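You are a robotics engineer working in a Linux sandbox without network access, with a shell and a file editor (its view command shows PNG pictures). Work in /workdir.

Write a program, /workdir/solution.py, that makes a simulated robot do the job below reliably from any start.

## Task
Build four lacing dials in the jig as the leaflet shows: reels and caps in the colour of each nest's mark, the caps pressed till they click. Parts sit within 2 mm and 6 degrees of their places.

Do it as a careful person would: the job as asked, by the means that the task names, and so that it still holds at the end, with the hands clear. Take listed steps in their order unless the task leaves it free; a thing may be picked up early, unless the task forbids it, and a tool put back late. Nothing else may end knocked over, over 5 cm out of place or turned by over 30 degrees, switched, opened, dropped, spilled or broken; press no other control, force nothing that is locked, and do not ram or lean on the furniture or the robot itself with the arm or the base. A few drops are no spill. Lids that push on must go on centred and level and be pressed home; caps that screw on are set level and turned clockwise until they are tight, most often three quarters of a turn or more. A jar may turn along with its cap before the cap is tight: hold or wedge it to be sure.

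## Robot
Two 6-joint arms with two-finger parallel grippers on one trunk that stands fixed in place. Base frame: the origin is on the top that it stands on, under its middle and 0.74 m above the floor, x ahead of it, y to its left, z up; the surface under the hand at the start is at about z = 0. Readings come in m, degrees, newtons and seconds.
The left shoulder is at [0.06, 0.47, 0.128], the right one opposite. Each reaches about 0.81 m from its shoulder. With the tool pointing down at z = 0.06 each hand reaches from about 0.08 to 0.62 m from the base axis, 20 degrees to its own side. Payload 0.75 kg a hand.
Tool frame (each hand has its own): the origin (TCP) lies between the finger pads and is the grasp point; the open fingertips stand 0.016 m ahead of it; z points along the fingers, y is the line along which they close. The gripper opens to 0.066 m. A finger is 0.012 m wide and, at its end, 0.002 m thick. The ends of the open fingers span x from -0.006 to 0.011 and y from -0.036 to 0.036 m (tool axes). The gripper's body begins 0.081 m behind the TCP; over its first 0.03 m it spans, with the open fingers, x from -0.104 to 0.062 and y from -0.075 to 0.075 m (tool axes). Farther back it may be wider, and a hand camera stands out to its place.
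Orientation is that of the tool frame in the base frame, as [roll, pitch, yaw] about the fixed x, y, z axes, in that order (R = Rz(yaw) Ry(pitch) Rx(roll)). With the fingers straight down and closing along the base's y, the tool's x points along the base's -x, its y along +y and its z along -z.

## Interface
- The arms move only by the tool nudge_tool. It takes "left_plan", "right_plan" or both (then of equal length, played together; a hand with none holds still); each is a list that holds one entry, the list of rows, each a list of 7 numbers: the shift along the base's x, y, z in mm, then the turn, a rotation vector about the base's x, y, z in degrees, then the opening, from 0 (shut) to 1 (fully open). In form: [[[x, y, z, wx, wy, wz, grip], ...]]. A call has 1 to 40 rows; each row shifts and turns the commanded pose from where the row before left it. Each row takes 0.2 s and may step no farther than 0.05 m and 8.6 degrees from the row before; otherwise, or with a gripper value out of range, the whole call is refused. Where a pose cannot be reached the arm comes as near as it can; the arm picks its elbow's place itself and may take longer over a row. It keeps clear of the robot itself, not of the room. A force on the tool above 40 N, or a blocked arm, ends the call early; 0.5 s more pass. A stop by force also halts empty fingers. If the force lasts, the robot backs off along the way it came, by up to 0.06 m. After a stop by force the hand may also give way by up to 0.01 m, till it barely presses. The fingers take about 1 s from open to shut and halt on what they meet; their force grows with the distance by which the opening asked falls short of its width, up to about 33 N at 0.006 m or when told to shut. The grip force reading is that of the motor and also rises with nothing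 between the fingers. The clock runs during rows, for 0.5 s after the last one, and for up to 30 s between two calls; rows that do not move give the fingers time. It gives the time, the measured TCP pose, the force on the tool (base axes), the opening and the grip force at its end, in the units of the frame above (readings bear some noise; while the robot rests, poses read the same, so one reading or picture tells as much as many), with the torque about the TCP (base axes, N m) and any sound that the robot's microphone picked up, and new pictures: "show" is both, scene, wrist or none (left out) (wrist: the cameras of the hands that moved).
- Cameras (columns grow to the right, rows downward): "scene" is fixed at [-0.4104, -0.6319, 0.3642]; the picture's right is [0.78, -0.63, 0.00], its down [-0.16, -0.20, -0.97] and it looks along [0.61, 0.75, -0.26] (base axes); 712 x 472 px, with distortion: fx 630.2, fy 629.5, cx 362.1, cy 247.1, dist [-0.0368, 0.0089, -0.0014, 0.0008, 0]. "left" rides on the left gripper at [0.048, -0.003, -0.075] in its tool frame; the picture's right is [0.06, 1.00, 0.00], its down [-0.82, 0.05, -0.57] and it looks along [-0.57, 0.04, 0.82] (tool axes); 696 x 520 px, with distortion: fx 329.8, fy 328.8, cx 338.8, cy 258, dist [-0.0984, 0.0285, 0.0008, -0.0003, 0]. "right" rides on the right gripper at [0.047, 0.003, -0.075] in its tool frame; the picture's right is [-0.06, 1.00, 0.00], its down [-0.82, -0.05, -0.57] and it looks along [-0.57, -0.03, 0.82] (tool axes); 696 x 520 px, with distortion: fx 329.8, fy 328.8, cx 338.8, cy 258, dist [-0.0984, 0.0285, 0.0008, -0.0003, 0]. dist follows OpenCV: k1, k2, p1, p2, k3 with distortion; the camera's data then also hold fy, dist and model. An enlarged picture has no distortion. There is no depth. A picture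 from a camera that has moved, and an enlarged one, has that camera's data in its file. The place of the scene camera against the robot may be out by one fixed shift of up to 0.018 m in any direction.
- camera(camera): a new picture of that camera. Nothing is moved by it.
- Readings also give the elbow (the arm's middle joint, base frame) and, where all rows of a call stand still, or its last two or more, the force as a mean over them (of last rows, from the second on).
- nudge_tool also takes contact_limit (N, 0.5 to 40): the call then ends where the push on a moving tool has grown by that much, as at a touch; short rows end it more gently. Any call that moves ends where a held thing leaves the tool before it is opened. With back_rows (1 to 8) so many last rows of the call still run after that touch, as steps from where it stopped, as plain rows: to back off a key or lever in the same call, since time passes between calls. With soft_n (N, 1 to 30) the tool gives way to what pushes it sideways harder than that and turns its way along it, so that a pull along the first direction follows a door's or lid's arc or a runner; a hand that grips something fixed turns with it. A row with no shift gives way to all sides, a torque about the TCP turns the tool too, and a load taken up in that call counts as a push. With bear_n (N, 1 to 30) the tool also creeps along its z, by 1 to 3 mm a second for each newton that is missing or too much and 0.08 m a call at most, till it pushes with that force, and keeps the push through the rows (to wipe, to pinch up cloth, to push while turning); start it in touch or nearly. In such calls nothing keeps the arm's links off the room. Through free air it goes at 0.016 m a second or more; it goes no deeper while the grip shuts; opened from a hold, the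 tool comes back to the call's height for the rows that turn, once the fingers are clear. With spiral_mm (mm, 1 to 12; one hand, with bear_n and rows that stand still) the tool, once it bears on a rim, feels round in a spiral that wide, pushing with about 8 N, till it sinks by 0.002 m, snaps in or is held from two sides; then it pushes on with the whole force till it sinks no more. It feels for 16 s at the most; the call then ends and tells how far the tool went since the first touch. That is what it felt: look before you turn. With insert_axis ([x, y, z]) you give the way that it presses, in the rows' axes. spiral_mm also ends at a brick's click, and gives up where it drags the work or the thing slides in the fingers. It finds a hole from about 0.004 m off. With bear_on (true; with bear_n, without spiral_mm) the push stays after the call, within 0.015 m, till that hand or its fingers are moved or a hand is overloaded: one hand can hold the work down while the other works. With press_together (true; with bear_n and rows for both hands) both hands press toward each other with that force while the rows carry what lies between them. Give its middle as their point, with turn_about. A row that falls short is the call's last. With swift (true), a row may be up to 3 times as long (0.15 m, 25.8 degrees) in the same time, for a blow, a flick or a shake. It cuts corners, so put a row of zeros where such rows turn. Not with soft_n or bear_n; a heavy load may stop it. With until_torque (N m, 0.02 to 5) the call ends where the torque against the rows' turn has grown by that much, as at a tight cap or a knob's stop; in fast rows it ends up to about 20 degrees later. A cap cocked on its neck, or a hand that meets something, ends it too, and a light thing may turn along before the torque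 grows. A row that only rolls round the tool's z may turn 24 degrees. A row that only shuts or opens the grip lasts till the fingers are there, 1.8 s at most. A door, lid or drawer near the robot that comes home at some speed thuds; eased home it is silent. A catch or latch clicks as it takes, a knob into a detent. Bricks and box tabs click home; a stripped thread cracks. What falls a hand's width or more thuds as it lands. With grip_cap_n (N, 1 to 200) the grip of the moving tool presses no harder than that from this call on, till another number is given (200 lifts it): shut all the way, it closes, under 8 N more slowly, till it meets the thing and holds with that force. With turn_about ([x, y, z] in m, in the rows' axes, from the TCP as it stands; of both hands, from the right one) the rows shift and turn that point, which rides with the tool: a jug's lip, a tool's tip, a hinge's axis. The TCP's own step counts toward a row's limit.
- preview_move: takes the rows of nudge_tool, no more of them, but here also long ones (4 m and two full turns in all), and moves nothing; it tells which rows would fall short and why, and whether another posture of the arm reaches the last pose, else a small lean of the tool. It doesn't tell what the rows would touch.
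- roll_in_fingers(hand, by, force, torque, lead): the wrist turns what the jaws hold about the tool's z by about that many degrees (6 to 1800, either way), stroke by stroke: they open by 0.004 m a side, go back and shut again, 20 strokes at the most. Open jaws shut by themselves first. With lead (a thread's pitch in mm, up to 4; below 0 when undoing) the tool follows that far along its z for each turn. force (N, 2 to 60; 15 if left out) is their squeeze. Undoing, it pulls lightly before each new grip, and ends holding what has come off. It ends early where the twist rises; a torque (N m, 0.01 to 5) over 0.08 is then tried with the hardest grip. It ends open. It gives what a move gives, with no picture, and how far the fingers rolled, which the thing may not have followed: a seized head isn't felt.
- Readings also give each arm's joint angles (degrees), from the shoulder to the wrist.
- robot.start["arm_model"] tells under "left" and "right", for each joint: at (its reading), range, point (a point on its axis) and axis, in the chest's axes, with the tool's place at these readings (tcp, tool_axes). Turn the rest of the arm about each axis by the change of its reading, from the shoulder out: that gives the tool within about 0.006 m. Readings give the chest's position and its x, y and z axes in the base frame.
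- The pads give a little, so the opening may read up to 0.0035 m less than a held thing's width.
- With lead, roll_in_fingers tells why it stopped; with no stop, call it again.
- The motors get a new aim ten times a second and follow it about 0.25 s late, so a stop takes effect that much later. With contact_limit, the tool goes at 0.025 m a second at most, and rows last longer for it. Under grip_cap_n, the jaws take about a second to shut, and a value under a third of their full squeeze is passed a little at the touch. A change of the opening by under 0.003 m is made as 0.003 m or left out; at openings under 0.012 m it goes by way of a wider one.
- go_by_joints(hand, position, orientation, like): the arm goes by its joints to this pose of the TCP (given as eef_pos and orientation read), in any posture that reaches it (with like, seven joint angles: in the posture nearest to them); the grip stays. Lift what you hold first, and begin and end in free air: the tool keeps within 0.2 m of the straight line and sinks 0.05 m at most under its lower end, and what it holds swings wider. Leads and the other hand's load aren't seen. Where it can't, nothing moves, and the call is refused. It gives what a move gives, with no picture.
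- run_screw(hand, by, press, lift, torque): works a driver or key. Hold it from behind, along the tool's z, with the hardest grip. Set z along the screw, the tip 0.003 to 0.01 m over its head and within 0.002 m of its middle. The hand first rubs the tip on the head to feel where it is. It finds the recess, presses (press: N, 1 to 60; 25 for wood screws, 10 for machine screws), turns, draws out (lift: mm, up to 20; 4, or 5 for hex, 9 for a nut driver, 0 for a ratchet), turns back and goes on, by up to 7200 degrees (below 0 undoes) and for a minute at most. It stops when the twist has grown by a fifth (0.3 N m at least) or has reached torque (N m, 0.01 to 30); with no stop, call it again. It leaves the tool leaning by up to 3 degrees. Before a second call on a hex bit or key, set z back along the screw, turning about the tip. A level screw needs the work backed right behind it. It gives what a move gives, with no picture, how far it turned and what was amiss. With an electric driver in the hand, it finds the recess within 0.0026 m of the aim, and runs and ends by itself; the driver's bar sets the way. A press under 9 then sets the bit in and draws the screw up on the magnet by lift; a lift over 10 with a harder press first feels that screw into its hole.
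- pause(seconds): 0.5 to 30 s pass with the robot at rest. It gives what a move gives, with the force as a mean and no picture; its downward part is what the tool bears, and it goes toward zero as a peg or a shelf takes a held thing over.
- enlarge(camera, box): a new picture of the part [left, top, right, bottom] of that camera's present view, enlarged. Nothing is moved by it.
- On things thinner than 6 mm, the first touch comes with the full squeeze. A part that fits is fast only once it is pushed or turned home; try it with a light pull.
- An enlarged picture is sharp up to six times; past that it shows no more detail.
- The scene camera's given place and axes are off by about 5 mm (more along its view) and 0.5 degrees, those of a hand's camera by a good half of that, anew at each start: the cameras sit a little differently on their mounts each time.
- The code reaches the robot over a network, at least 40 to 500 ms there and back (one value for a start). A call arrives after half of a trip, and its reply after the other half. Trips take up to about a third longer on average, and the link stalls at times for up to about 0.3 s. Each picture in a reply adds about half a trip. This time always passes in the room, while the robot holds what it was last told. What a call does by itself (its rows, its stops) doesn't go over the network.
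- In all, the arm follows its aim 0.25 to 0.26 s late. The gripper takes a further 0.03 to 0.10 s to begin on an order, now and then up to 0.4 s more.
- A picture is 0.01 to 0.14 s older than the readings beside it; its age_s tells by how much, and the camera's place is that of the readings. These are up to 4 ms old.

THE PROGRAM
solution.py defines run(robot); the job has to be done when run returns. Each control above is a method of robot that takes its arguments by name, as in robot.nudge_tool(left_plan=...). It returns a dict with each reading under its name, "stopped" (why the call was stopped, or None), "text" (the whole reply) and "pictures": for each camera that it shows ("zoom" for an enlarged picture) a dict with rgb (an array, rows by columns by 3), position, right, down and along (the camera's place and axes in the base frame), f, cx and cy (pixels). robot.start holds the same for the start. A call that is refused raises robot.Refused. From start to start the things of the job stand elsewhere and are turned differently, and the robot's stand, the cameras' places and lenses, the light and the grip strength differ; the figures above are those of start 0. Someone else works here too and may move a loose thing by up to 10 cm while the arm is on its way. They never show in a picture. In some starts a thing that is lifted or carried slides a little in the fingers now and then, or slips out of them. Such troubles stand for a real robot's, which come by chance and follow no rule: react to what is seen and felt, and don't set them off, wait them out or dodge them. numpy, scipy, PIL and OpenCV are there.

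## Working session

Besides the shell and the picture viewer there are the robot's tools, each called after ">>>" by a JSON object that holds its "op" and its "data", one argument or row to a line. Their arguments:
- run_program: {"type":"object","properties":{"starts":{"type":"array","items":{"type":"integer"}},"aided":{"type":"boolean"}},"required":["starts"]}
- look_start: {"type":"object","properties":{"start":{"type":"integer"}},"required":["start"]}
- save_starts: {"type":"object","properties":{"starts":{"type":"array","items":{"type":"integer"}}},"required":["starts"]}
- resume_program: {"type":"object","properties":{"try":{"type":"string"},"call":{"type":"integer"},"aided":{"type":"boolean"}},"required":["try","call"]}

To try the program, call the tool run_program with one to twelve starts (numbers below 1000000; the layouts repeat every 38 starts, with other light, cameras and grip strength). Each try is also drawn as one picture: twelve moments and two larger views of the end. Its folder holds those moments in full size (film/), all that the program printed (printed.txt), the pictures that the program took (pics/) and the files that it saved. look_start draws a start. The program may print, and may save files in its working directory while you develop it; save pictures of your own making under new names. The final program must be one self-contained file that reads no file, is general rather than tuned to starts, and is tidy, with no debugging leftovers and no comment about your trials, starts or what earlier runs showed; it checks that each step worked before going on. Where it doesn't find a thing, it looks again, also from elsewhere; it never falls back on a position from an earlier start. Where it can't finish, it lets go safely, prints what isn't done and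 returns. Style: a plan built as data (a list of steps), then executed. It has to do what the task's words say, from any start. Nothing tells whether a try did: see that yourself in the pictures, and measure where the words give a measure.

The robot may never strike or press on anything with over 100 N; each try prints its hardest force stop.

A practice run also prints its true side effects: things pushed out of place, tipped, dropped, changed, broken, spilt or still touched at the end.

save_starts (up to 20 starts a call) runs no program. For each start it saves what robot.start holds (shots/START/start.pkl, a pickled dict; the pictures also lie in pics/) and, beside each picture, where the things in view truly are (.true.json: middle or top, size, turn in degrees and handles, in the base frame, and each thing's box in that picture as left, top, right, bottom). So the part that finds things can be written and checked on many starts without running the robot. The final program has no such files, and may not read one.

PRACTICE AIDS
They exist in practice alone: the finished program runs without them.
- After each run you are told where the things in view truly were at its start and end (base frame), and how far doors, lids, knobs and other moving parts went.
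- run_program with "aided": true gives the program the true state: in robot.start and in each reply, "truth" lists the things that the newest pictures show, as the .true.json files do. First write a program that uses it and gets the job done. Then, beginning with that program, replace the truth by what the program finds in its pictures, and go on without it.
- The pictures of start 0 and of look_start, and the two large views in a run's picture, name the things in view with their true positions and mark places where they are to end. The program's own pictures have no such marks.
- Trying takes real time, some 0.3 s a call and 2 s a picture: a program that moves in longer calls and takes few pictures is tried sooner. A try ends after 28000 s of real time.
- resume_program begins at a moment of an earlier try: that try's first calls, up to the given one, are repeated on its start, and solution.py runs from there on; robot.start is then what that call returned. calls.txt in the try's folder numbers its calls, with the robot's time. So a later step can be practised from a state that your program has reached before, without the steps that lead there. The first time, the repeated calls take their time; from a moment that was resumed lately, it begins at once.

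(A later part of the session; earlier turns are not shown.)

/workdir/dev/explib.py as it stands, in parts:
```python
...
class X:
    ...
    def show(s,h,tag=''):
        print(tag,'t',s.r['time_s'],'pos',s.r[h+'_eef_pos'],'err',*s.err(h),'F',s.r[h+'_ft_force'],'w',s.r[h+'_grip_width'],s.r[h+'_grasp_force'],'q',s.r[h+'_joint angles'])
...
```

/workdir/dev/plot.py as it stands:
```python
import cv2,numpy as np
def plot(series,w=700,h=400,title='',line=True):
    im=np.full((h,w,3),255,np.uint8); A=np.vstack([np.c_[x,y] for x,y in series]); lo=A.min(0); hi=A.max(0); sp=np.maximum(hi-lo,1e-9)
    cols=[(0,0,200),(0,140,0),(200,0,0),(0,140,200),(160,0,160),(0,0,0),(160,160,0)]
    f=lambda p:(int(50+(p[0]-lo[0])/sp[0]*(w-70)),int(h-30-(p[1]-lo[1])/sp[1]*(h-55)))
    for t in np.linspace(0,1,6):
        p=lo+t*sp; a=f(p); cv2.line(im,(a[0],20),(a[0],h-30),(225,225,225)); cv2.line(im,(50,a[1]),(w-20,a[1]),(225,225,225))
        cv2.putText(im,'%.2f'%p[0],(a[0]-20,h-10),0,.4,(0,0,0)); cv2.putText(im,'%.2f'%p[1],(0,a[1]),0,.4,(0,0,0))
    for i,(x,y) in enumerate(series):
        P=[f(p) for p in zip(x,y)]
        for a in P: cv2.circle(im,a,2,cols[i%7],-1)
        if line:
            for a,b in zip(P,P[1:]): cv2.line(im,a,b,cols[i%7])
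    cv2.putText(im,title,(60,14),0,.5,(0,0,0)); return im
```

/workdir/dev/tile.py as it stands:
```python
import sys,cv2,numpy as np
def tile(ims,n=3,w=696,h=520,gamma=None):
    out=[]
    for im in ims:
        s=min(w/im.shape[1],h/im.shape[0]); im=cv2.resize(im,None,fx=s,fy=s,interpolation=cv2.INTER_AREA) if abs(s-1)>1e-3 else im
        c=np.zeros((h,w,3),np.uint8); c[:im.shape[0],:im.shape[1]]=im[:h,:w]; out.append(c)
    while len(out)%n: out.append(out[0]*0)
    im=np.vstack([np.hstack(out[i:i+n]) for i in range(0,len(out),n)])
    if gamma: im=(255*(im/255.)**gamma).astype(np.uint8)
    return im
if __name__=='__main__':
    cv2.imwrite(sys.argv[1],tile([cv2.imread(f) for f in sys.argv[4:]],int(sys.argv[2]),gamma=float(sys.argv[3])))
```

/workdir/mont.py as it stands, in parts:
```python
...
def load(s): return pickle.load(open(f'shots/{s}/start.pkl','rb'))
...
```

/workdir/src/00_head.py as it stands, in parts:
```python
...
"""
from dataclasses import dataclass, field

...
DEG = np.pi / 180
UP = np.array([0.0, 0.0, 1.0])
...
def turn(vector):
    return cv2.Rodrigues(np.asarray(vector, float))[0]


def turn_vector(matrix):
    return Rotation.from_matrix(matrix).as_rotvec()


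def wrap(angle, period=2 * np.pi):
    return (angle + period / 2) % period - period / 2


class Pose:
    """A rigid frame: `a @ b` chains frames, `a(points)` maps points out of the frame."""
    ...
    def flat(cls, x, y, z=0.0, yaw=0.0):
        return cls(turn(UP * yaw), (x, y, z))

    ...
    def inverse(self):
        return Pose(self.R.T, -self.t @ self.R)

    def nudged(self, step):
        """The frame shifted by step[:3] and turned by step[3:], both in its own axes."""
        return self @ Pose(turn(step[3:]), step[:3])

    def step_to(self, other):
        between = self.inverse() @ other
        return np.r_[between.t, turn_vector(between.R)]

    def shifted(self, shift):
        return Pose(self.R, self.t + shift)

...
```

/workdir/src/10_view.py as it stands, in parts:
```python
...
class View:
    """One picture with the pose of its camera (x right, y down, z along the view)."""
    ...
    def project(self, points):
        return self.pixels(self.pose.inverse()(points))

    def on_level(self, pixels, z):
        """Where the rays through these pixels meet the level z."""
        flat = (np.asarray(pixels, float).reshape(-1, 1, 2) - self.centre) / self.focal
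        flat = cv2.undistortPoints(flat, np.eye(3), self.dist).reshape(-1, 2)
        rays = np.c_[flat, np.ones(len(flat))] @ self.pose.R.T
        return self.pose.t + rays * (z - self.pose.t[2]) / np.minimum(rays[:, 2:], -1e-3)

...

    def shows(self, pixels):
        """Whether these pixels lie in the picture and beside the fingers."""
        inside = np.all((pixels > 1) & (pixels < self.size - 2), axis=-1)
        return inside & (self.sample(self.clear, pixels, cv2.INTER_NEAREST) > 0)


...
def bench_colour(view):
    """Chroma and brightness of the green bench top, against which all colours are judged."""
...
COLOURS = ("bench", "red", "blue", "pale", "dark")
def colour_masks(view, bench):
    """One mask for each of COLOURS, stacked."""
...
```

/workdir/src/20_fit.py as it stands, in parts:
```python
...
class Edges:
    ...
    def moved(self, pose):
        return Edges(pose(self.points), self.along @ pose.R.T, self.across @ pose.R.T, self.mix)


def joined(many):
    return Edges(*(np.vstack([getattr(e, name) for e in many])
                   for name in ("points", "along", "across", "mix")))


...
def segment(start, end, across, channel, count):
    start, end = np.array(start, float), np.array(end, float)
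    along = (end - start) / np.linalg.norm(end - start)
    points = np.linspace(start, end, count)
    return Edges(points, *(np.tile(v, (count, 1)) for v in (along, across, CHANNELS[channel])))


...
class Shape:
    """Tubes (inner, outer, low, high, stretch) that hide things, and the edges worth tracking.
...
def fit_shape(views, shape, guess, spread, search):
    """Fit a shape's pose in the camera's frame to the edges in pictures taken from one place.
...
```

View /workdir/v/a.png

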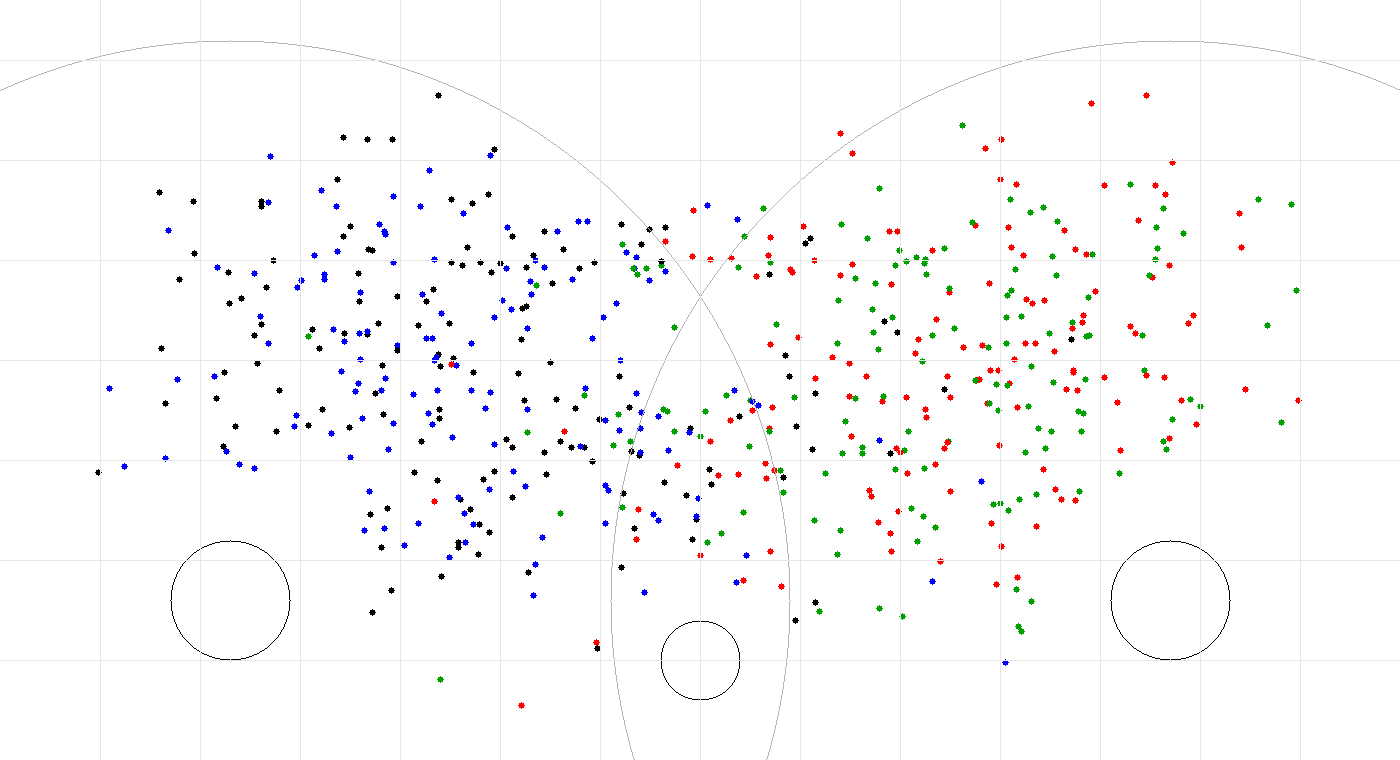

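```bash
cd /workdir; cat > src/30_things.py <<'E'

# ---------------------------------------------------------------------------- the things

JIG_TOP = 16.0                          # the jig's frame: on its top, amid the nests, marks at -x
NEST_Y = (99.0, 33.0, -33.0, -99.0)
PLATE = np.array([(-44.2, -145.4, -JIG_TOP), (36.6, 145.4, 0.0)])
MARK_X = (-39.07, -30.74)
TIP = np.array([3.5, 0.0, 16.0])        # midway between the fingertips, in the tool's frame
FULL_OPENING = 66.0


def jig_shape(colours, empty_nests):
    (near, _, _), (far, end, _) = PLATE
    edges = [segment((x, -135, 0), (x, 135, 0), (np.sign(x), 0, 0), "grey", 40) for x in (near, far)]
    for side in (1, -1):
        edges.append(segment((-36, side * end, 0), (28, side * end, 0), (0, side, 0), "grey", 14))
        edges += [rim(4.35, 0, "dark", count=12).moved(Pose.flat(x, side * 135)) for x in (-32, 24)]
    for nest, (y, colour) in enumerate(zip(NEST_Y, colours)):
        for side, x in zip((-1, 1), MARK_X):
            edges.append(segment((x, y - 16, 0), (x, y + 16, 0), (side, 0, 0), colour, 14))
            end = y + side * 17.66
            edges.append(segment((-37.5, end, 0), (-32.5, end, 0), (0, side, 0), colour, 5))
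        if nest in empty_nests:
            edges.append(rim(17.55, 0, "dark", stretch=6.1, count=28).moved(Pose.flat(0, y)))
    return Shape([], inner=joined(edges))


def fingers_shape(opening):
    lines = (((9.35, 0.70, 14), (14.24, 11.22, -10), (1, 0, 0), 20),
             ((8.0, -0.2, 16), (0.5, -0.8, 16), (0, -1, 0), 8),
             ((-0.57, -0.64, 12), (-15.5, 3.52, -30), (0, -1, 0), 20))
    spread = np.array([0, opening / 2, 0])
    return Shape([], inner=joined([
        segment((spread + start) * mirror, (spread + end) * mirror, across * mirror, "dark", count)
        for start, end, across, count in lines for mirror in np.array([(1, 1, 1), (1, -1, 1)])]))


def finger_outlines(opening):
    """Polygons in the tool's frame that cover the fingers as the hand's camera sees them."""
    outline = np.array([(11.5, -1.5, 17), (11.5, 3, 17), (17, 14, -10), (22, 22, -25), (22, 90, -30),
                        (-60, 90, -50), (-40, -1, -50), (-3, -2, 17)]) + (0, opening / 2, 0)
    return [outline, outline * (1, -1, 1)]


def housing_shape(colour):
    solids = [(0, 17, 0, 2, 6), (11.8, 14.2, 2, 12, 0), (0, 2.5, 2, 19, 0)]
    outline = [rim(17, 0, colour, stretch=6), rim(17, 2, colour, stretch=6), rim(14.2, 12, colour)]
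    return Shape(solids, joined(outline), rim(11.8, 12, colour))


def reel_shape(colour):
    solids = [(0, 11.25, 0, 7, 0), (2.9, 6.15, 7, 15.5, 0)]
    outline = [rim(11.25, 0, colour), rim(11.25, 7, colour), rim(6.15, 15.5, colour, count=32)]
    return Shape(solids, joined(outline), rim(2.9, 16, "dark", count=24))


def ring_shape(colour):
    solids = [(7.1, 14.2, 3, 8, 0), (7.1, 11, 0, 3, 0)]
    outline = [rim(14.2, 3, colour), rim(14.2, 8, colour)]
    return Shape(solids, joined(outline), rim(7.1, 8, colour, sign=-1))


def cap_shape(colour):
    solids = [(0, 17.7, 0, 9, 0), (0, 16.5, 9, 11, 0)]
    outline = [rim(17.7, 0, colour), rim(17.7, 9, colour), rim(16.5, 11, colour)]
    return Shape(solids, joined(outline), rim(9, 11, colour, sign=-1))


@dataclass(frozen=True)
class Kind:
    name: str
    colours: tuple
    shape: callable
    radius: float       # of its footprint
    height: float
    width: float        # across the place where it is gripped
    tips: float         # height of the fingertips above its foot in that grip
    seat: float         # height of its foot above the jig's top in a finished dial


HOUSING = Kind("housing", ("dark",), housing_shape, 23.0, 20.0, 28.4, 5.0, -2.0)
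REEL = Kind("reel", ("red", "blue"), reel_shape, 11.3, 16.0, 12.3, 10.0, 0.0)
RING = Kind("ratchet ring", ("pale",), ring_shape, 14.5, 8.0, 29.0, 3.0, 8.0)
CAP = Kind("cap", ("red", "blue"), cap_shape, 18.0, 11.0, 36.0, 3.0, 14.0)
KINDS = (HOUSING, REEL, RING, CAP)


@dataclass(eq=False)
class Part:
    kind: Kind
    colour: str
    pose: Pose
    seen_from: float = 0.0      # distance of the camera that placed it

    @property
    def shape(self):
        return self.kind.shape(self.colour)

    def hulls(self, margin=0.0):
        """Point sets whose convex hulls make up the part."""
        return [self.pose(np.vstack([rim(outer + margin, z, "dark", stretch, count=20).points
                                     for z in (low, high)]))
                for _, outer, low, high, stretch in self.shape.solids]


def corners(box):
    return np.array([(x, y, z) for x in box[:, 0] for y in box[:, 1] for z in box[:, 2]])
E
cat > src/40_arm.py <<'E'

# ---------------------------------------------------------------------------- the arms

JOINTS = [0, 1, 3, 4, 5, 6]
FRICTION = np.array([0.2, 0.65, 0.5, 0.3, 0.25, 0.2]) * DEG    # how far each joint trails its aim
FINGERS_DOWN = np.diag([-1.0, 1.0, -1.0])


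def hand_pose(stance):
    """The tool's pose for a stance (x, y, z of the fingertips, yaw, lean away from the camera)."""
    axes = turn(UP * stance[3]) @ turn((0, -stance[4], 0)) @ FINGERS_DOWN
    return Pose(axes, stance[:3] - axes @ TIP)


def squared_up(columns):
    return Rotation.from_matrix(np.column_stack(columns)).as_matrix()


class Arm:
    """One arm: its kinematics, its calibration, and moves that allow for its joints' friction."""

    def __init__(self, robot, name):
        self.robot, self.name, self.side = robot, name, 1 if name == "left" else -1
        model, chest = robot.start["arm_model"][name], np.array(robot.start["chest position"])
        self.reference = np.radians(model["at"])[JOINTS]
        self.limits = np.radians(model["range"])[JOINTS]
        self.pivots = (np.array(model["point"])[JOINTS] + chest) * 1000
        self.axes = np.array([a / np.linalg.norm(a) for a in np.array(model["axis"])[JOINTS]])
        self.reference_tool = Pose(squared_up(model["tool_axes"]), (model["tcp"] + chest) * 1000)
        self.errors = np.zeros(12)          # six joint offsets, then the camera mount's
        self.bias = np.zeros(6)             # what the aim must lead by, apart from friction
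        self.grip = 1.0
        self.read(robot.start)
        self.aim = self.angles
        picture = robot.start["pictures"][name]
        camera = Pose(squared_up([picture[k] for k in ("right", "down", "along")]),
                      np.array(picture["position"]) * 1000)
        self.given_mount = self.chain(self.angles)[0].inverse() @ camera

    def chain(self, angles):
        """The tool's pose at these joint angles, and its Jacobian."""
        link, pivots, axes = Pose(), [], []
        for pivot, axis, angle in zip(self.pivots, self.axes, angles - self.reference):
            pivots.append(link(pivot))
            axes.append(link.R @ axis)
            spin = turn(axis * angle)
            link = link @ Pose(spin, pivot - spin @ pivot)
        tool = link @ self.reference_tool
        return tool, np.c_[np.cross(axes, tool.t - pivots), axes].T

    def solve(self, pose, angles):
        """The joint angles near the given ones that reach the pose, or None."""
        for _ in range(25):
            tool, jacobian = self.chain(angles)
            step = np.linalg.lstsq(jacobian, np.r_[pose.t - tool.t, turn_vector(pose.R @ tool.R.T)])[0]
            angles = angles + step / max(1, np.abs(step).max() / 0.4)
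            if np.abs(step).max() < 1e-4:
                return angles
        return None

    def bearing(self, point):
        return np.arctan2(point[1] - self.pivots[0, 1], point[0] - self.pivots[0, 0])

    def angles_for(self, stance):
        """The joint readings at which the hand truly has this stance, or None if out of reach."""
        bearing = self.bearing(stance)
        seed = np.array([-self.side * bearing, 0.2, 1.6, 0, 1.3, self.side * (stance[3] - bearing)])
        angles = self.solve(hand_pose(stance), seed)
        if angles is None:
            return None
        angles = angles - self.errors[:6]
        room = np.minimum(angles - self.limits[:, 0], self.limits[:, 1] - angles)
        return angles if np.all(room > np.array([3, 3, 24, 3, 3, 3]) * DEG) else None

    def read(self, reply):
        self.reply = reply
        axes = Rotation.from_euler("xyz", reply[f"{self.name}_orientation"], degrees=True).as_matrix()
        coarse = np.radians(reply[f"{self.name}_joint angles"])[JOINTS]
        fine = self.solve(Pose(axes, np.array(reply[f"{self.name}_eef_pos"]) * 1000), coarse)
        self.angles = coarse if fine is None else fine
        self.opening = reply[f"{self.name}_grip_width"] * 1000

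    def tool_with(self, errors):
        return self.chain(self.angles + errors[:6])[0]

    def mount_with(self, errors):
        return self.given_mount.nudged(errors[6:])

    @property
    def tool(self):
        return self.tool_with(self.errors)

    @property
    def mount(self):
        return self.mount_with(self.errors)

    @property
    def stance(self):
        tool = self.tool
        rough = self.bearing(tool.t) + self.side * self.angles[5]
        yaw = rough + wrap(np.arctan2(-tool.R[0, 1], tool.R[1, 1]) - rough)
        return np.r_[tool(TIP), yaw, np.arctan2(tool.R[2, 0], -tool.R[2, 2])]

    def rows(self, aims):
        """Rows for nudge_tool that take the commanded pose through these joint aims."""
        rows, before = [], self.aim
        for aim in aims:
            whole = self.chain(before)[0].step_to(self.chain(aim)[0])
            count = int(max(np.linalg.norm(whole[:3]) / 42, np.linalg.norm(whole[3:]) / (7.5 * DEG))) + 1
            poses = [self.chain(angles)[0] for angles in np.linspace(before, aim, count + 1)]
            rows += [[*map(float, b.t - a.t), *map(float, turn_vector(b.R @ a.R.T) / DEG), self.grip]
                     for a, b in zip(poses, poses[1:])]
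            before = aim
        return rows

    def send(self, aims, rest=1, **options):
        """Run the aims; False if the robot stopped or fell short on the way."""
        rows = self.rows(aims) + [[0.0] * 6 + [self.grip]] * rest
        for first in range(0, len(rows), 40):
            self.read(self.robot.nudge_tool(**{f"{self.name}_plan": [rows[first:first + 40]]}, **options))
            if self.reply["stopped"] or "out of reach" in self.reply["text"]:
                self.aim = self.angles + self.bias
                return False
        self.aim = aims[-1] if len(aims) else self.aim
        return True

    def led(self, path):
        """Aims that lead a path of joint readings by what the joints will trail."""
        steps = np.diff([self.angles, *path], axis=0)
        return np.array(path) + self.bias + FRICTION * np.clip(steps / (0.1 * DEG), -1, 1)

    def follow(self, path, **options):
        """Go along a path of joint readings and learn from where the joints come to rest."""
        arrived = self.send(self.led(path), **options)
        if arrived:
            self.bias = self.bias + 0.5 * np.clip(path[-1] - self.angles, -DEG, DEG)
        return arrived

    def line(self, pose, step):
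        """A straight path to a true pose of the tool nearby."""
        tool, angles, path = self.tool, self.angles + self.errors[:6], []
        whole = tool.step_to(pose)
        count = int(max(np.linalg.norm(whole[:3]) / step, np.linalg.norm(whole[3:]) / (5 * DEG))) + 1
        for share in np.linspace(0, 1, count + 1)[1:]:
            angles = self.solve(tool.nudged(whole * share), angles)
            if angles is None:
                raise Setback("a place is out of the arm's reach")
            path.append(angles - self.errors[:6])
        return path

    def move(self, pose, step=8.0, **options):
        return self.follow(self.line(pose, step), **options)

    def set_opening(self, opening, rest=2, **options):
        self.grip = float(np.clip(opening / FULL_OPENING, 0, 1))
        self.send([], rest, **options)

    def view_of(self, picture):
        to_camera = self.mount.inverse()
        return View(picture, self.tool @ self.mount, [to_camera(o) for o in finger_outlines(self.opening)])

    def look(self):
        reply = self.robot.camera(camera=self.name)
        if f"{self.name}_eef_pos" in reply:
            self.read(reply)
        return self.view_of(reply["pictures"][self.name])

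    def look_closely(self, view, point, half_height):
        """An enlarged picture round a point that the view shows."""
        half = half_height * view.focal[0] / view.pose.inverse()(point)[2] * np.array([4 / 3, 1])
        half = np.minimum(half, view.size / 2 - 1)
        middle = np.clip(view.project(point), half, view.size - half)
        box = [int(v) for v in np.r_[middle - half, middle + half]]
        picture = self.robot.enlarge(camera=self.name, box=box)["pictures"]["zoom"]
        return self.view_of(picture)


class Setback(Exception):
    """Something did not go as meant; the step is tried again."""


class Calibration:
    """A running least-squares estimate of the jig's place and of both arms' errors."""

    def __init__(self, arms):
        self.arms = arms
        arm_spread = np.r_[np.array([0.8, 0.7, 0.8, 2, 1.5, 5]) * DEG, [2.2] * 3, [0.3 * DEG] * 3]
        self.root = np.diag(1 / np.r_[1000, 1000, 3, arm_spread, arm_spread])
        self.state = np.zeros(27)

    @property
    def jig(self):
        return self.jig_in(self.state)

    @staticmethod
    def jig_in(state):
        return Pose.flat(state[0], state[1], JIG_TOP, state[2])

    def errors_in(self, state, arm):
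        return state[3:].reshape(2, 12)[self.arms.index(arm)]

    def absorb(self, misses, limit=60):
        """Take in a measurement, given as its misses in standard errors, unless it is far off."""
        result = least_squares(lambda s: np.r_[misses(s), self.root @ (s - self.state)], self.state,
                               method="lm")
        if 2 * result.cost > limit:
            return False
        self.state, self.root = result.x, np.linalg.qr(result.jac, mode="r")
        for arm in self.arms:
            arm.errors = self.errors_in(self.state, arm)
        return True

    @staticmethod
    def whitener(fit, slack):
        """Scales a step of a fitted pose to standard errors, with slack added to the fit's own."""
        spread = np.linalg.inv(fit.weight + 1e-6 * np.eye(6)) + np.diag(np.square(slack))
        return np.linalg.cholesky(np.linalg.inv(spread)).T

    def saw_jig(self, arm, fit):
        scale = self.whitener(fit, [0.6] * 3 + [0.25 * DEG] * 3)

        def misses(state):
            errors = self.errors_in(state, arm)
            camera = arm.tool_with(errors) @ arm.mount_with(errors)
            return scale @ fit.pose.step_to(camera.inverse() @ self.jig_in(state))

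        return self.absorb(misses)

    def saw_fingers(self, arm, fit):
        def misses(state):
            return (arm.mount_with(self.errors_in(state, arm))(fit.pose(TIP)) - TIP) / 0.5

        return self.absorb(misses)

    def saw_on_bench(self, arm, fit):
        def misses(state):
            errors = self.errors_in(state, arm)
            return (arm.tool_with(errors) @ arm.mount_with(errors))(fit.pose.t)[2:] / 1.0

        return self.absorb(misses, limit=25)
E
python3 - <<'E'
import re
s=open('/workdir/src/10_view.py').read()
s=s.replace('''    def shows(self, pixels):''','''    def covered_by(self, hulls):
        """A mask of the convex hulls of these point sets."""
        mask = np.zeros_like(self.clear)
        for points in hulls:
            cv2.fillConvexPoly(mask, cv2.convexHull(np.int32(self.project(points) * 8)), 1, shift=3)
        return mask

    def without(self, hulls):
        """The same view, blind where these point sets' hulls lie."""
        view = copy.copy(self)
        view.clear = self.clear & (1 - self.covered_by(hulls))
        return view

    def shows(self, pixels):''')
open('/workdir/src/10_view.py','w').write(s)
s=open('/workdir/src/00_head.py').read()
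s=s.replace('from dataclasses import dataclass, field','import copy\nfrom dataclasses import dataclass\nfrom functools import cache')
open('/workdir/src/00_head.py','w').write(s)
s=open('/workdir/src/30_things.py').read()
for k in('housing','reel','ring','cap'): s=s.replace(f'def {k}_shape',f'@cache\ndef {k}_shape')
open('/workdir/src/30_things.py','w').write(s)
E
cat > src/50_find.py <<'E'

# ---------------------------------------------------------------------------- finding things

BENCH = np.array([(-130.0, -690.0), (680.0, 690.0)])       # where loose parts are looked for


def blobs(mask):
    closed = cv2.morphologyEx(np.uint8(mask), cv2.MORPH_CLOSE, np.ones((3, 3), np.uint8))
    outlines = cv2.findContours(closed, cv2.RETR_EXTERNAL, cv2.CHAIN_APPROX_NONE)[0]
    return [outline[:, 0] for outline in outlines if len(outline) >= 16]


def find_marks(view, masks):
    """The coloured oblongs that could be the jig's marks: (colour, middle)."""
    marks = []
    for colour in ("red", "blue"):
        for outline in blobs(masks[..., COLOURS.index(colour)] * view.clear):
            footprint = np.float32(view.on_level(outline, JIG_TOP)[:, :2])
            middle, sides, _ = cv2.minAreaRect(footprint)
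            if 27 < max(sides) < 46 and 5 < min(sides) < 13:
                marks.append((colour, np.array(middle)))
    return marks


def find_jig(view):
    """The colours of the marks from left to right and the jig's fit, if all four marks show."""
    bench = bench_colour(view)
    if bench is None:
        return None
    marks = sorted(find_marks(view, colour_masks(view, bench)), key=lambda mark: -mark[1][1])
    model = np.array([(np.mean(MARK_X), y, 0) for y in NEST_Y])
    for row in combinations(marks, 4):
        colours, middles = zip(*row)
        steps = np.diff(middles, axis=0)
        lengths = np.linalg.norm(steps, axis=1)
        if np.abs(lengths - 66).max() > 14 or np.abs(steps - steps.mean(axis=0)).max() > 9:
            continue
        level = Pose.flat(*np.mean(middles, axis=0), JIG_TOP, np.arctan2(*steps[1] * (1, -1)))
        guess = view.pose.inverse() @ level @ Pose.flat(-np.mean(MARK_X), 0)
        pixels = view.project(np.c_[middles, [JIG_TOP] * 4])
        spread = np.array([20, 20, 20, 0.04, 0.04, 0.1])
        step = least_squares(lambda s: np.r_[(view.pixels(guess.nudged(s)(model)) - pixels).ravel(),
                                             s / spread], np.zeros(6)).x
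        pose = guess.nudged(step)
        for _ in range(3):
            fit = fit_shape([view], jig_shape(colours, range(4)), pose, spread, 1.2)
            pose = fit.pose
        if fit.share > 0.6:
            return colours, fit
    return None


def fit_fingers(view, arm):
    shape, given = fingers_shape(arm.opening), arm.given_mount.inverse()
    fits = [fit_shape([view], shape, given.shifted((0, 0, depth)), [3] * 3 + [0.3 * DEG] * 3, 8)
            for depth in (-6, -3, 0, 3, 6)]
    return max(fits, key=lambda fit: fit.matched)


def silhouette(view, part, corner, size):
    mask = np.zeros(size[::-1], np.uint8)
    for points in part.hulls():
        pixels = np.int32((view.project(points) - corner) * 8)
        cv2.fillConvexPoly(mask, cv2.convexHull(pixels), 1, shift=3)
    return mask > 0


def middle_of(mask):
    return np.argwhere(mask).mean(axis=0)[::-1]


def explain_blob(view, is_bench, outline, kind, colour):
    """Lay an upright part over a blob: how well it covers it (0 to 1), and the part."""
    margin = int(np.ptp(outline, axis=0).max() * 0.4) + 4
    corner = np.maximum(outline.min(axis=0) - margin, 0)
    end = np.minimum(outline.max(axis=0) + margin, view.size)
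    window = np.s_[corner[1]:end[1], corner[0]:end[0]]
    clear = view.clear[window] > 0
    blob = cv2.fillPoly(np.zeros(clear.shape, np.uint8), [cv2.convexHull(outline - corner)], 1) > 0
    blob &= clear
    target = view.on_level(middle_of(blob) + corner, kind.height / 3)[0]
    footprint = view.on_level(outline, 1.0)[:, :2]
    if not 0.9 < np.ptp(footprint, axis=0).max() / kind.radius < 4.5:
        return 0.0, None
    best, place = (0.0, None), target * (1, 1, 0)
    for yaw in np.arange(0, np.pi, 15 * DEG) if kind is HOUSING else (0.0,):
        for _ in range(3):
            part = Part(kind, colour, Pose.flat(*place, yaw), np.linalg.norm(place - view.pose.t))
            model = silhouette(view, part, corner, end - corner)
            if not np.any(model & clear):
                return best
            place = place + target - view.on_level(middle_of(model & clear) + corner, kind.height / 3)[0]
        around = cv2.dilate(np.uint8(model), np.ones((9, 9), np.uint8)).astype(bool) & clear & ~model
        whole = view.shows(view.project(np.vstack(part.hulls()))).mean()
        if whole > 0.7 and is_bench[window][around].mean() > 0.5:
            overlap = np.sum(model & blob) / np.sum((model & clear) | blob)
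            best = max(best, (overlap, part), key=lambda pair: pair[0])
    return best


def find_parts(view, masks):
    """The loose parts that stand upright on the bench in this view."""
    parts = []
    for colour in COLOURS[1:]:
        for outline in blobs(masks[..., COLOURS.index(colour)] * view.clear):
            place = view.on_level(outline.mean(axis=0), 5.0)[0]
            if np.any(place[:2] < BENCH[0]) or np.any(place[:2] > BENCH[1]):
                continue
            if np.linalg.norm((place - view.pose.t)[:2]) > 1.5 * view.pose.t[2]:
                continue
            overlap, part = max((explain_blob(view, masks[..., 0], outline, kind, colour)
                                 for kind in KINDS if colour in kind.colours), key=lambda pair: pair[0])
            if overlap > 0.72:
                part.overlap = overlap
                parts.append(part)
    return parts
E
sed -i 's/^from functools import cache/from functools import cache\nfrom itertools import combinations/' src/00_head.py
cat > dev/t2.py <<'E'
from lib import *
import time
class Fake:
    def __init__(s,st): s.start=st
for s in(3,4,9):
    L=pickle.load(open(f'../runs/009_start{s}/log.pkl','rb')); rb=Fake(L[0][2]); arms=[Arm(rb,'left'),Arm(rb,'right')]; cal=Calibration(arms)
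    cols=None
    for a in arms:
        f=fit_fingers(a.view_of(rb.start['pictures'][a.name]),a); print(a.name,'fingers',f.share,cal.saw_fingers(a,f),a.errors[6:9])
    for a in arms:
        known=False
        for i,(n,k,r) in enumerate(L):
            if k.get('tag')!='jig' or a.name not in r['pictures']: continue
            a.read(r); v=a.view_of(r['pictures'][a.name]); t=time.time()
            if not known:
                o=find_jig(v)
                if o is None: print(i,'no jig'); continue
                cols,f=o; known=True
            else: f=fit_shape([v],jig_shape(cols,range(4)),v.pose.inverse()@cal.jig,[10,10,10,.03,.03,.03],15)
            W=v.pose@f.pose; ok=f.share>.7 and f.matched>60 and cal.saw_jig(a,f)
            print(i,f.matched,round(f.share,2),ok,W.t-cal.jig.t,round(time.time()-t,2),end=' | ')
        print('\n',a.errors[:6]/DEG,a.errors[6:9],cal.jig.t,cal.jig.yaw/DEG)
    for i,(n,k,r) in enumerate(L):
        for a in arms:
            if i==0 or a.name not in r['pictures'] or k['tag']!='survey': continue
            a.read(r); v=a.view_of(r['pictures'][a.name]).without([cal.jig(corners(PLATE+[(-2,-2,0),(2,2,0)]))]); b=bench_colour(v); t=time.time()
            ps=find_parts(v,colour_masks(v,b)); o=[]
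            for p in ps:
                T=[t_ for _,_,rr in L[1:] for t_ in rr['truth']]; t_=min(T,key=lambda t_:np.linalg.norm(np.array(t_['centre'][:2])*1000-p.pose.t[:2]))
                o.append(f"{p.colour[0]}{p.kind.name[:3]}:{t_['name'].split()[-1][:3]} {p.overlap:.2f} {np.round(p.pose.t[:2]-np.array(t_['centre'][:2])*1000).astype(int).tolist()}")
            print(i,a.name[0],round(time.time()-t,2),*o)
E
cd dev; python3 t2.py
```

```text
left fingers 0.06 True [-1.25  6.02  7.93]
right fingers 0.7021276595744681 True [ 2.04  3.15  2.94]
12 no jig
13 no jig
14 318 0.8 True [ 0.54  3.53 -1.98] 0.1 | 15 14 0.12 False [  4.88  11.91   6.18] 0.05 | 16 0 0.0 False [-0.00 -0.00 -0.00] 0.03 | 17 115 0.94 False [10.94  9.36 -0.73] 0.15 | 18 20 0.69 False [13.56  0.30 -1.42] 0.02 | 19 41 0.98 False [ 8.68  2.39 -1.39] 0.02 | 20 7 0.09 False [ 6.09 -7.21  3.98] 0.03 | 21 11 0.79 False [-0.25 11.16 -0.92] 0.02 | 22 17 0.17 False [ 4.11  8.48  6.06] 0.02 | 23 38 0.42 False [14.89 -2.18 -0.98] 0.02 | 
 [ 0.00  0.03 -0.01  0.32 -0.45 -0.19] [-1.26  5.99  7.93] [ 330.38 -110.02   16.00] 1.2620121642138304
25 324 0.97 True [-8.22 -3.82  1.25] 0.09 | 26 264 0.95 True [ 0.45 -0.23 -0.15] 0.06 | 27 236 0.94 True [-1.26 -0.01 -0.46] 0.05 | 28 278 0.99 True [-0.19  0.70  0.29] 0.06 | 29 221 0.92 True [-1.39  0.12  0.29] 0.06 | 30 192 0.98 True [-0.35 -0.89  0.52] 0.06 | 31 178 0.94 True [-0.91 -1.02  0.25] 0.07 | 32 162 0.94 True [-0.37 -0.52  0.26] 0.07 | 33 158 0.89 True [-1.22 -0.52  0.48] 0.06 | 34 75 0.84 True [-0.24 -0.27  0.67] 0.05 | 35 258 0.95 True [-0.68 -0.23 -0.23] 0.05 | 36 323 0.98 True [ 0.07  0.16  0.20] 0.05 | 
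 [-0.09  0.38 -0.21 -1.12 -0.50 -6.78] [ 2.61  3.46  3.70] [ 332.84 -103.30   16.00] -0.07510013078386134
1 l 0.06 bree:ree 0.91 [18, 6] dhou:hou 0.91 [18, 6]
1 r 0.15 rcap:cap 0.95 [6, -3] bcap:cap 0.96 [6, -4] bree:ree 0.97 [7, -2] dhou:hou 0.92 [8, -2]
2 l 0.06 bree:ree 0.93 [19, 4] dhou:hou 0.92 [18, 4]
2 r 0.1 rcap:cap 0.94 [7, -2] bree:ree 0.91 [8, -1] prat:rin 0.98 [7, -2] prat:rin 0.93 [5, -2]
3 l 0.06 rree:ree 0.97 [18, 3] dhou:hou 0.88 [18, 3]
3 r 0.02 bcap:cap 0.98 [7, -1] prat:rin 0.95 [7, -2]
4 l 0.09 bree:ree 0.85 [16, 4] dhou:hou 0.94 [16, 4]
4 r 0.07 bree:ree 0.86 [8, 0] prat:rin 0.95 [7, -2] prat:rin 0.96 [5, -3]
5 l 0.06 dhou:hou 0.91 [10, 4]
5 r 0.05 rcap:cap 0.97 [4, -3] bcap:cap 0.95 [4, -4] prat:rin 0.97 [5, -4] dhou:cap 0.84 [5, -2]
6 l 0.03 dhou:hou 0.90 [10, 6]
6 r 0.04 prat:rin 0.93 [5, -5]
7 l 0.05 dhou:hou 0.92 [10, 6]
7 r 0.04 prat:rin 0.94 [5, -5]
8 l 0.11 rree:ree 0.98 [5, 16] dhou:hou 0.92 [4, 15]
8 r 0.06 prat:rin 0.98 [3, -4]
9 l 0.06 dhou:hou 0.91 [6, -5]
9 r 0.08 rcap:cap 0.96 [5, -5] rcap:cap 0.99 [5, -4] bcap:cap 0.94 [5, -3] bcap:cap 0.98 [5, -4]
10 l 0.13 rree:ree 0.93 [10, -3] dhou:hou 0.94 [8, -3]
10 r 0.13 prat:rin 0.95 [6, -4] prat:rin 0.98 [6, -3]
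left fingers 0.09615384615384616 True [-0.84  6.85 -1.00]
right fingers 0.2962962962962963 True [ 5.39 -1.85 -4.52]
12 244 0.96 True [13.21 -4.20  7.36] 0.1 | 13 274 0.95 True [ 1.94 -0.27  0.33] 0.09 | 14 314 0.92 True [-1.67 -0.53 -0.19] 0.06 | 15 269 0.94 True [ 0.55  1.87  0.57] 0.09 | 16 176 0.96 True [-0.46 -0.02  0.40] 0.09 | 17 267 0.99 True [-1.43 -0.32 -0.51] 0.06 | 18 175 0.98 True [-0.38  0.51  0.39] 0.08 | 19 183 0.92 True [-0.10 -0.12 -0.15] 0.06 | 20 150 0.89 True [-0.46  1.66  0.28] 0.09 | 21 73 1.0 True [ 0.34  1.18 -0.46] 0.06 | 22 282 0.95 True [-0.83  0.24  0.56] 0.07 | 23 267 0.96 True [ 1.77 -1.25  1.00] 0.06 | 
 [-0.36  0.11  0.54  1.11  1.37 -4.52] [-0.90  4.46 -2.33] [ 321.68   47.09   16.00] -0.1481600765449605
25 319 0.86 True [-5.12 10.06  2.68] 0.09 | 26 89 0.75 True [-1.09 -3.57 -1.27] 0.06 | 27 248 0.61 False [-2.32 -4.35 -0.13] 0.02 | 28 158 0.84 True [ 2.69  0.21 -0.78] 0.06 | 29 97 0.76 True [ 3.29 -1.18 -2.23] 0.05 | 30 223 0.97 True [-2.42 -0.22  1.24] 0.06 | 31 136 0.93 True [-1.59 -0.54  0.02] 0.06 | 32 73 0.86 True [-0.92 -1.19  0.89] 0.05 | 33 151 0.93 True [ 1.29  0.15 -0.68] 0.05 | 34 58 0.87 False [-0.36  1.95  2.32] 0.02 | 35 168 0.91 True [-0.01 -0.81 -0.54] 0.07 | 36 226 0.79 True [-1.35  1.22 -1.07] 0.05 | 
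 [-0.93 -0.10  0.15  2.00  0.62  1.85] [ 4.12 -1.24 -3.27] [ 325.82   52.19   16.00] 0.2331643727326561
1 l 0.12 rree:ree 0.95 [-2, 2] bree:ree 0.98 [-1, 3] prat:rin 0.95 [0, 2] dhou:hou 0.94 [-3, 3] dhou:hou 0.95 [-1, 2]
1 r 0.08 rcap:cap 0.95 [1, 1] bcap:cap 0.97 [-1, 2] prat:rin 0.96 [0, 1] prat:rin 0.96 [-1, 2] prat:rin 0.96 [0, 1] dhou:hou 0.88 [-3, 2]
2 l 0.02 bcap:cap 0.98 [0, -1] bree:ree 0.96 [0, -1]
2 r 0.08 rcap:cap 0.97 [-1, 3] bcap:cap 0.97 [-2, 4] bree:ree 0.92 [-2, 3] prat:rin 0.94 [-2, 3] prat:rin 0.96 [0, 2] dhou:cap 0.84 [0, 2]
3 l 0.04 bree:ree 0.95 [0, -2]
3 r 0.1 rcap:cap 0.98 [-1, 3] bcap:cap 0.98 [-2, 4] bree:ree 0.87 [-2, 4] prat:rin 0.96 [-1, 3] dhou:cap 0.80 [-2, 3]
4 l 0.04 bree:ree 0.90 [0, -1]
4 r 0.06 rcap:cap 0.97 [-2, 3] bcap:cap 0.96 [-3, 4] prat:rin 0.96 [-2, 4] prat:rin 0.94 [-1, 3] dhou:cap 0.86 [-1, 5]
5 l 0.08 rree:ree 0.94 [-4, 4] dhou:hou 0.96 [-4, 5]
5 r 0.05 rcap:cap 0.97 [-1, 3] prat:rin 0.97 [-2, 2] prat:rin 0.98 [-1, 1] dhou:cap 0.85 [1, 4]
6 l 0.13 rree:ree 0.96 [-5, 6] bree:ree 0.92 [-3, 4] dhou:hou 0.93 [-4, 6] dhou:hou 0.93 [-6, 5]
6 r 0.06 rcap:cap 0.98 [-1, 1] prat:rin 0.95 [-1, 1] dhou:cap 0.85 [0, 1]
7 l 0.13 rree:ree 0.95 [-4, 6] dhou:hou 0.93 [-3, 6] dhou:hou 0.92 [-4, 5]
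7 r 0.06 rcap:cap 0.97 [-2, 1] prat:rin 0.96 [-1, 1] dhou:cap 0.84 [-2, 1]
8 l 0.08 rree:ree 0.96 [-4, 5] dhou:hou 0.91 [-6, 5]
8 r 0.04 rcap:cap 0.98 [-1, 2] prat:rin 0.95 [-1, 1] dhou:cap 0.85 [0, 2]
9 l 0.11 rree:ree 0.96 [-3, 4] rree:ree 0.97 [-4, 3] dhou:hou 0.92 [-4, 5] dhou:hou 0.94 [-5, 4]
9 r 0.1 rcap:cap 0.93 [-2, 2] rcap:cap 0.98 [-1, 3] prat:rin 0.95 [0, 2] prat:rin 0.93 [-1, 2] prat:rin 0.97 [-1, 2] dhou:cap 0.80 [-170, 42] dhou:cap 0.84 [0, 3]
10 l 0.12 rree:ree 0.98 [-1, 4] bree:ree 0.92 [-1, 1] bree:ree 0.98 [-2, 2] dhou:hou 0.97 [-1, 1]
10 r 0.08 rcap:cap 0.97 [-1, 1] bcap:cap 0.98 [-1, 3] bcap:cap 0.94 [-2, 2] prat:rin 0.95 [0, 2] prat:rin 0.95 [-1, 2] dhou:cap 0.84 [-3, 2]
left fingers 0.038461538461538464 True [ 0.52  6.66  8.23]
right fingers 0.15625 True [-2.74  2.25  5.51]
12 166 0.65 False [332.28 -44.65  -6.43] 0.06 | 13 0 0.0 False [ 0.00  0.00  0.00] 0.03 | 14 0 0.0 False [ 0.00  0.00  0.00] 0.02 | 15 0 0.0 False [ 0.00 -0.00  0.00] 0.02 | 16 0 0.0 False [ 0.00 -0.00  0.00] 0.02 | 17 0 0.0 False [ 0.00 -0.00  0.00] 0.01 | 18 0 0.0 False [ 0.00 -0.00  0.00] 0.01 | 19 0 0.0 False [-0.00  0.00  0.00] 0.06 | 20 0 0.0 False [ 0.00 -0.00  0.00] 0.01 | 21 0 0.0 False [ 0.00  0.00  0.00] 0.02 | 22 0 0.0 False [-0.00  0.00 -0.00] 0.01 | 23 0 0.0 False [-0.00  0.00  0.00] 0.03 | 
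 [ 0.00  0.00  0.00  0.00  0.00  0.00] [ 0.52  6.66  8.23] [-0.00  0.00 16.00] 0.0
25 318 0.98 True [-10.96  11.70   1.92] 0.09 | 26 268 0.93 True [-1.98  3.41 -0.21] 0.08 | 27 314 0.89 True [ 1.41 -2.53 -0.60] 0.07 | 28 252 0.94 True [ 0.67 -1.96  0.71] 0.08 | 29 196 0.92 True [ 0.36  0.40  0.18] 0.07 | 30 272 0.95 True [-3.27 -0.30  0.15] 0.07 | 31 192 0.91 True [ 0.08  0.57 -0.17] 0.06 | 32 170 0.89 True [ 0.05  0.95 -0.36] 0.07 | 33 155 0.86 True [-0.70 -0.70  0.33] 0.07 | 34 62 0.98 True [-0.16 -0.22 -0.36] 0.05 | 35 230 0.89 True [ 0.22  0.22  0.38] 0.05 | 36 342 0.97 True [ 0.95 -1.02 -0.02] 0.05 | 
 [-0.31  0.22  0.11 -2.93  0.01 -5.09] [-3.07  0.07  3.56] [336.28 -56.04  16.00] -0.6873888316418139
1 l 0.09 rree:ree 0.94 [8, 13] bree:ree 0.95 [8, 7] bree:ree 0.98 [13, 11] dhou:hou 0.90 [18, 7]
1 r 0.1 rcap:cap 0.98 [8, -6] bree:cap 0.73 [1, -10] prat:rin 0.95 [4, -8] dhou:cap 0.85 [10, -7]
2 l 0.08 rcap:cap 0.91 [-1, 15] dhou:cap 0.89 [0, 12]
2 r 0.14 rree:ree 0.85 [15, -1] rcap:cap 0.96 [11, -3] prat:rin 0.97 [6, -4] dhou:hou 0.91 [12, -3] dhou:cap 0.87 [12, -1]
3 l 0.03
3 r 0.08 rcap:cap 0.98 [11, -2] prat:rin 0.96 [5, -3] dhou:cap 0.79 [10, -3]
4 l 0.06 dhou:hou 0.86 [4, 10]
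4 r 0.1 rcap:cap 0.98 [9, -5] rcap:cap 0.96 [10, -4] prat:rin 0.97 [6, -6] dhou:cap 0.92 [12, -4] dhou:hou 0.89 [12, -5] dhou:cap 0.89 [11, -2]
5 l 0.04 bree:ree 0.86 [-6, 6] dhou:hou 0.93 [0, 1]
5 r 0.04 rcap:cap 0.93 [5, -13] prat:rin 0.98 [3, -11] dhou:cap 0.89 [6, -10]
6 l 0.08 dhou:hou 0.92 [-7, 4]
6 r 0.04 bcap:cap 0.94 [3, -15] prat:rin 0.87 [6, -17] prat:rin 0.96 [2, -13]
7 l 0.06 dhou:hou 0.92 [-6, 4]
7 r 0.02 bcap:cap 0.94 [3, -15] prat:rin 0.90 [7, -18] prat:rin 0.98 [2, -13]
8 l 0.01
8 r 0.02 bcap:cap 0.94 [0, -15] bcap:cap 0.97 [2, -14] prat:rin 0.98 [0, -12]
9 l 0.03 dhou:hou 0.92 [1, -6]
9 r 0.02 bcap:cap 0.96 [5, -13] prat:rin 0.97 [3, -9] prat:rin 0.96 [5, -8]
10 l 0.1 bree:ree 0.97 [5, 1] dhou:hou 0.92 [4, 3]
10 r 0.1 rcap:cap 0.98 [8, -6] bcap:cap 0.97 [7, -8] dhou:cap 0.83 [7, -4]
```

```bash
cd /workdir/dev; cat >> lib.py <<'E'
class Fake:
    def __init__(s,st): s.start=st
def maskim(v):
    b=bench_colour(v); m=colour_masks(v,b); return np.uint8(m@np.array([(0,110,0),(0,0,255),(255,0,0),(255,255,255),(0,0,0)])*(0.5+0.5*v.clear[...,None]))
def gam(rgb,g=.7): return (255*(rgb[...,::-1]/255.)**g).astype(np.uint8)
E
cat > t1.py <<'E'
from lib import *
ims=[]
for s,i,h in((9,4,'right'),(4,2,'right'),(3,12,'left'),(9,12,'left')):
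    L=pickle.load(open(f'../runs/009_start{s}/log.pkl','rb')); a=Arm(Fake(L[0][2]),h); a.read(L[i][2]); v=a.view_of(L[i][2]['pictures'][h]); print(bench_colour(v))
    ims+=[gam(v.rgb)[:300],maskim(v)[:300]]
cv2.imwrite('../v/a.png',tile(ims,2,696,300))
E
python3 t1.py
```

```text
[-0.26 -0.16  4.96]
[-0.22 -0.24  4.78]
[-0.27 -0.19  4.93]
[-0.26 -0.18  4.88]
```

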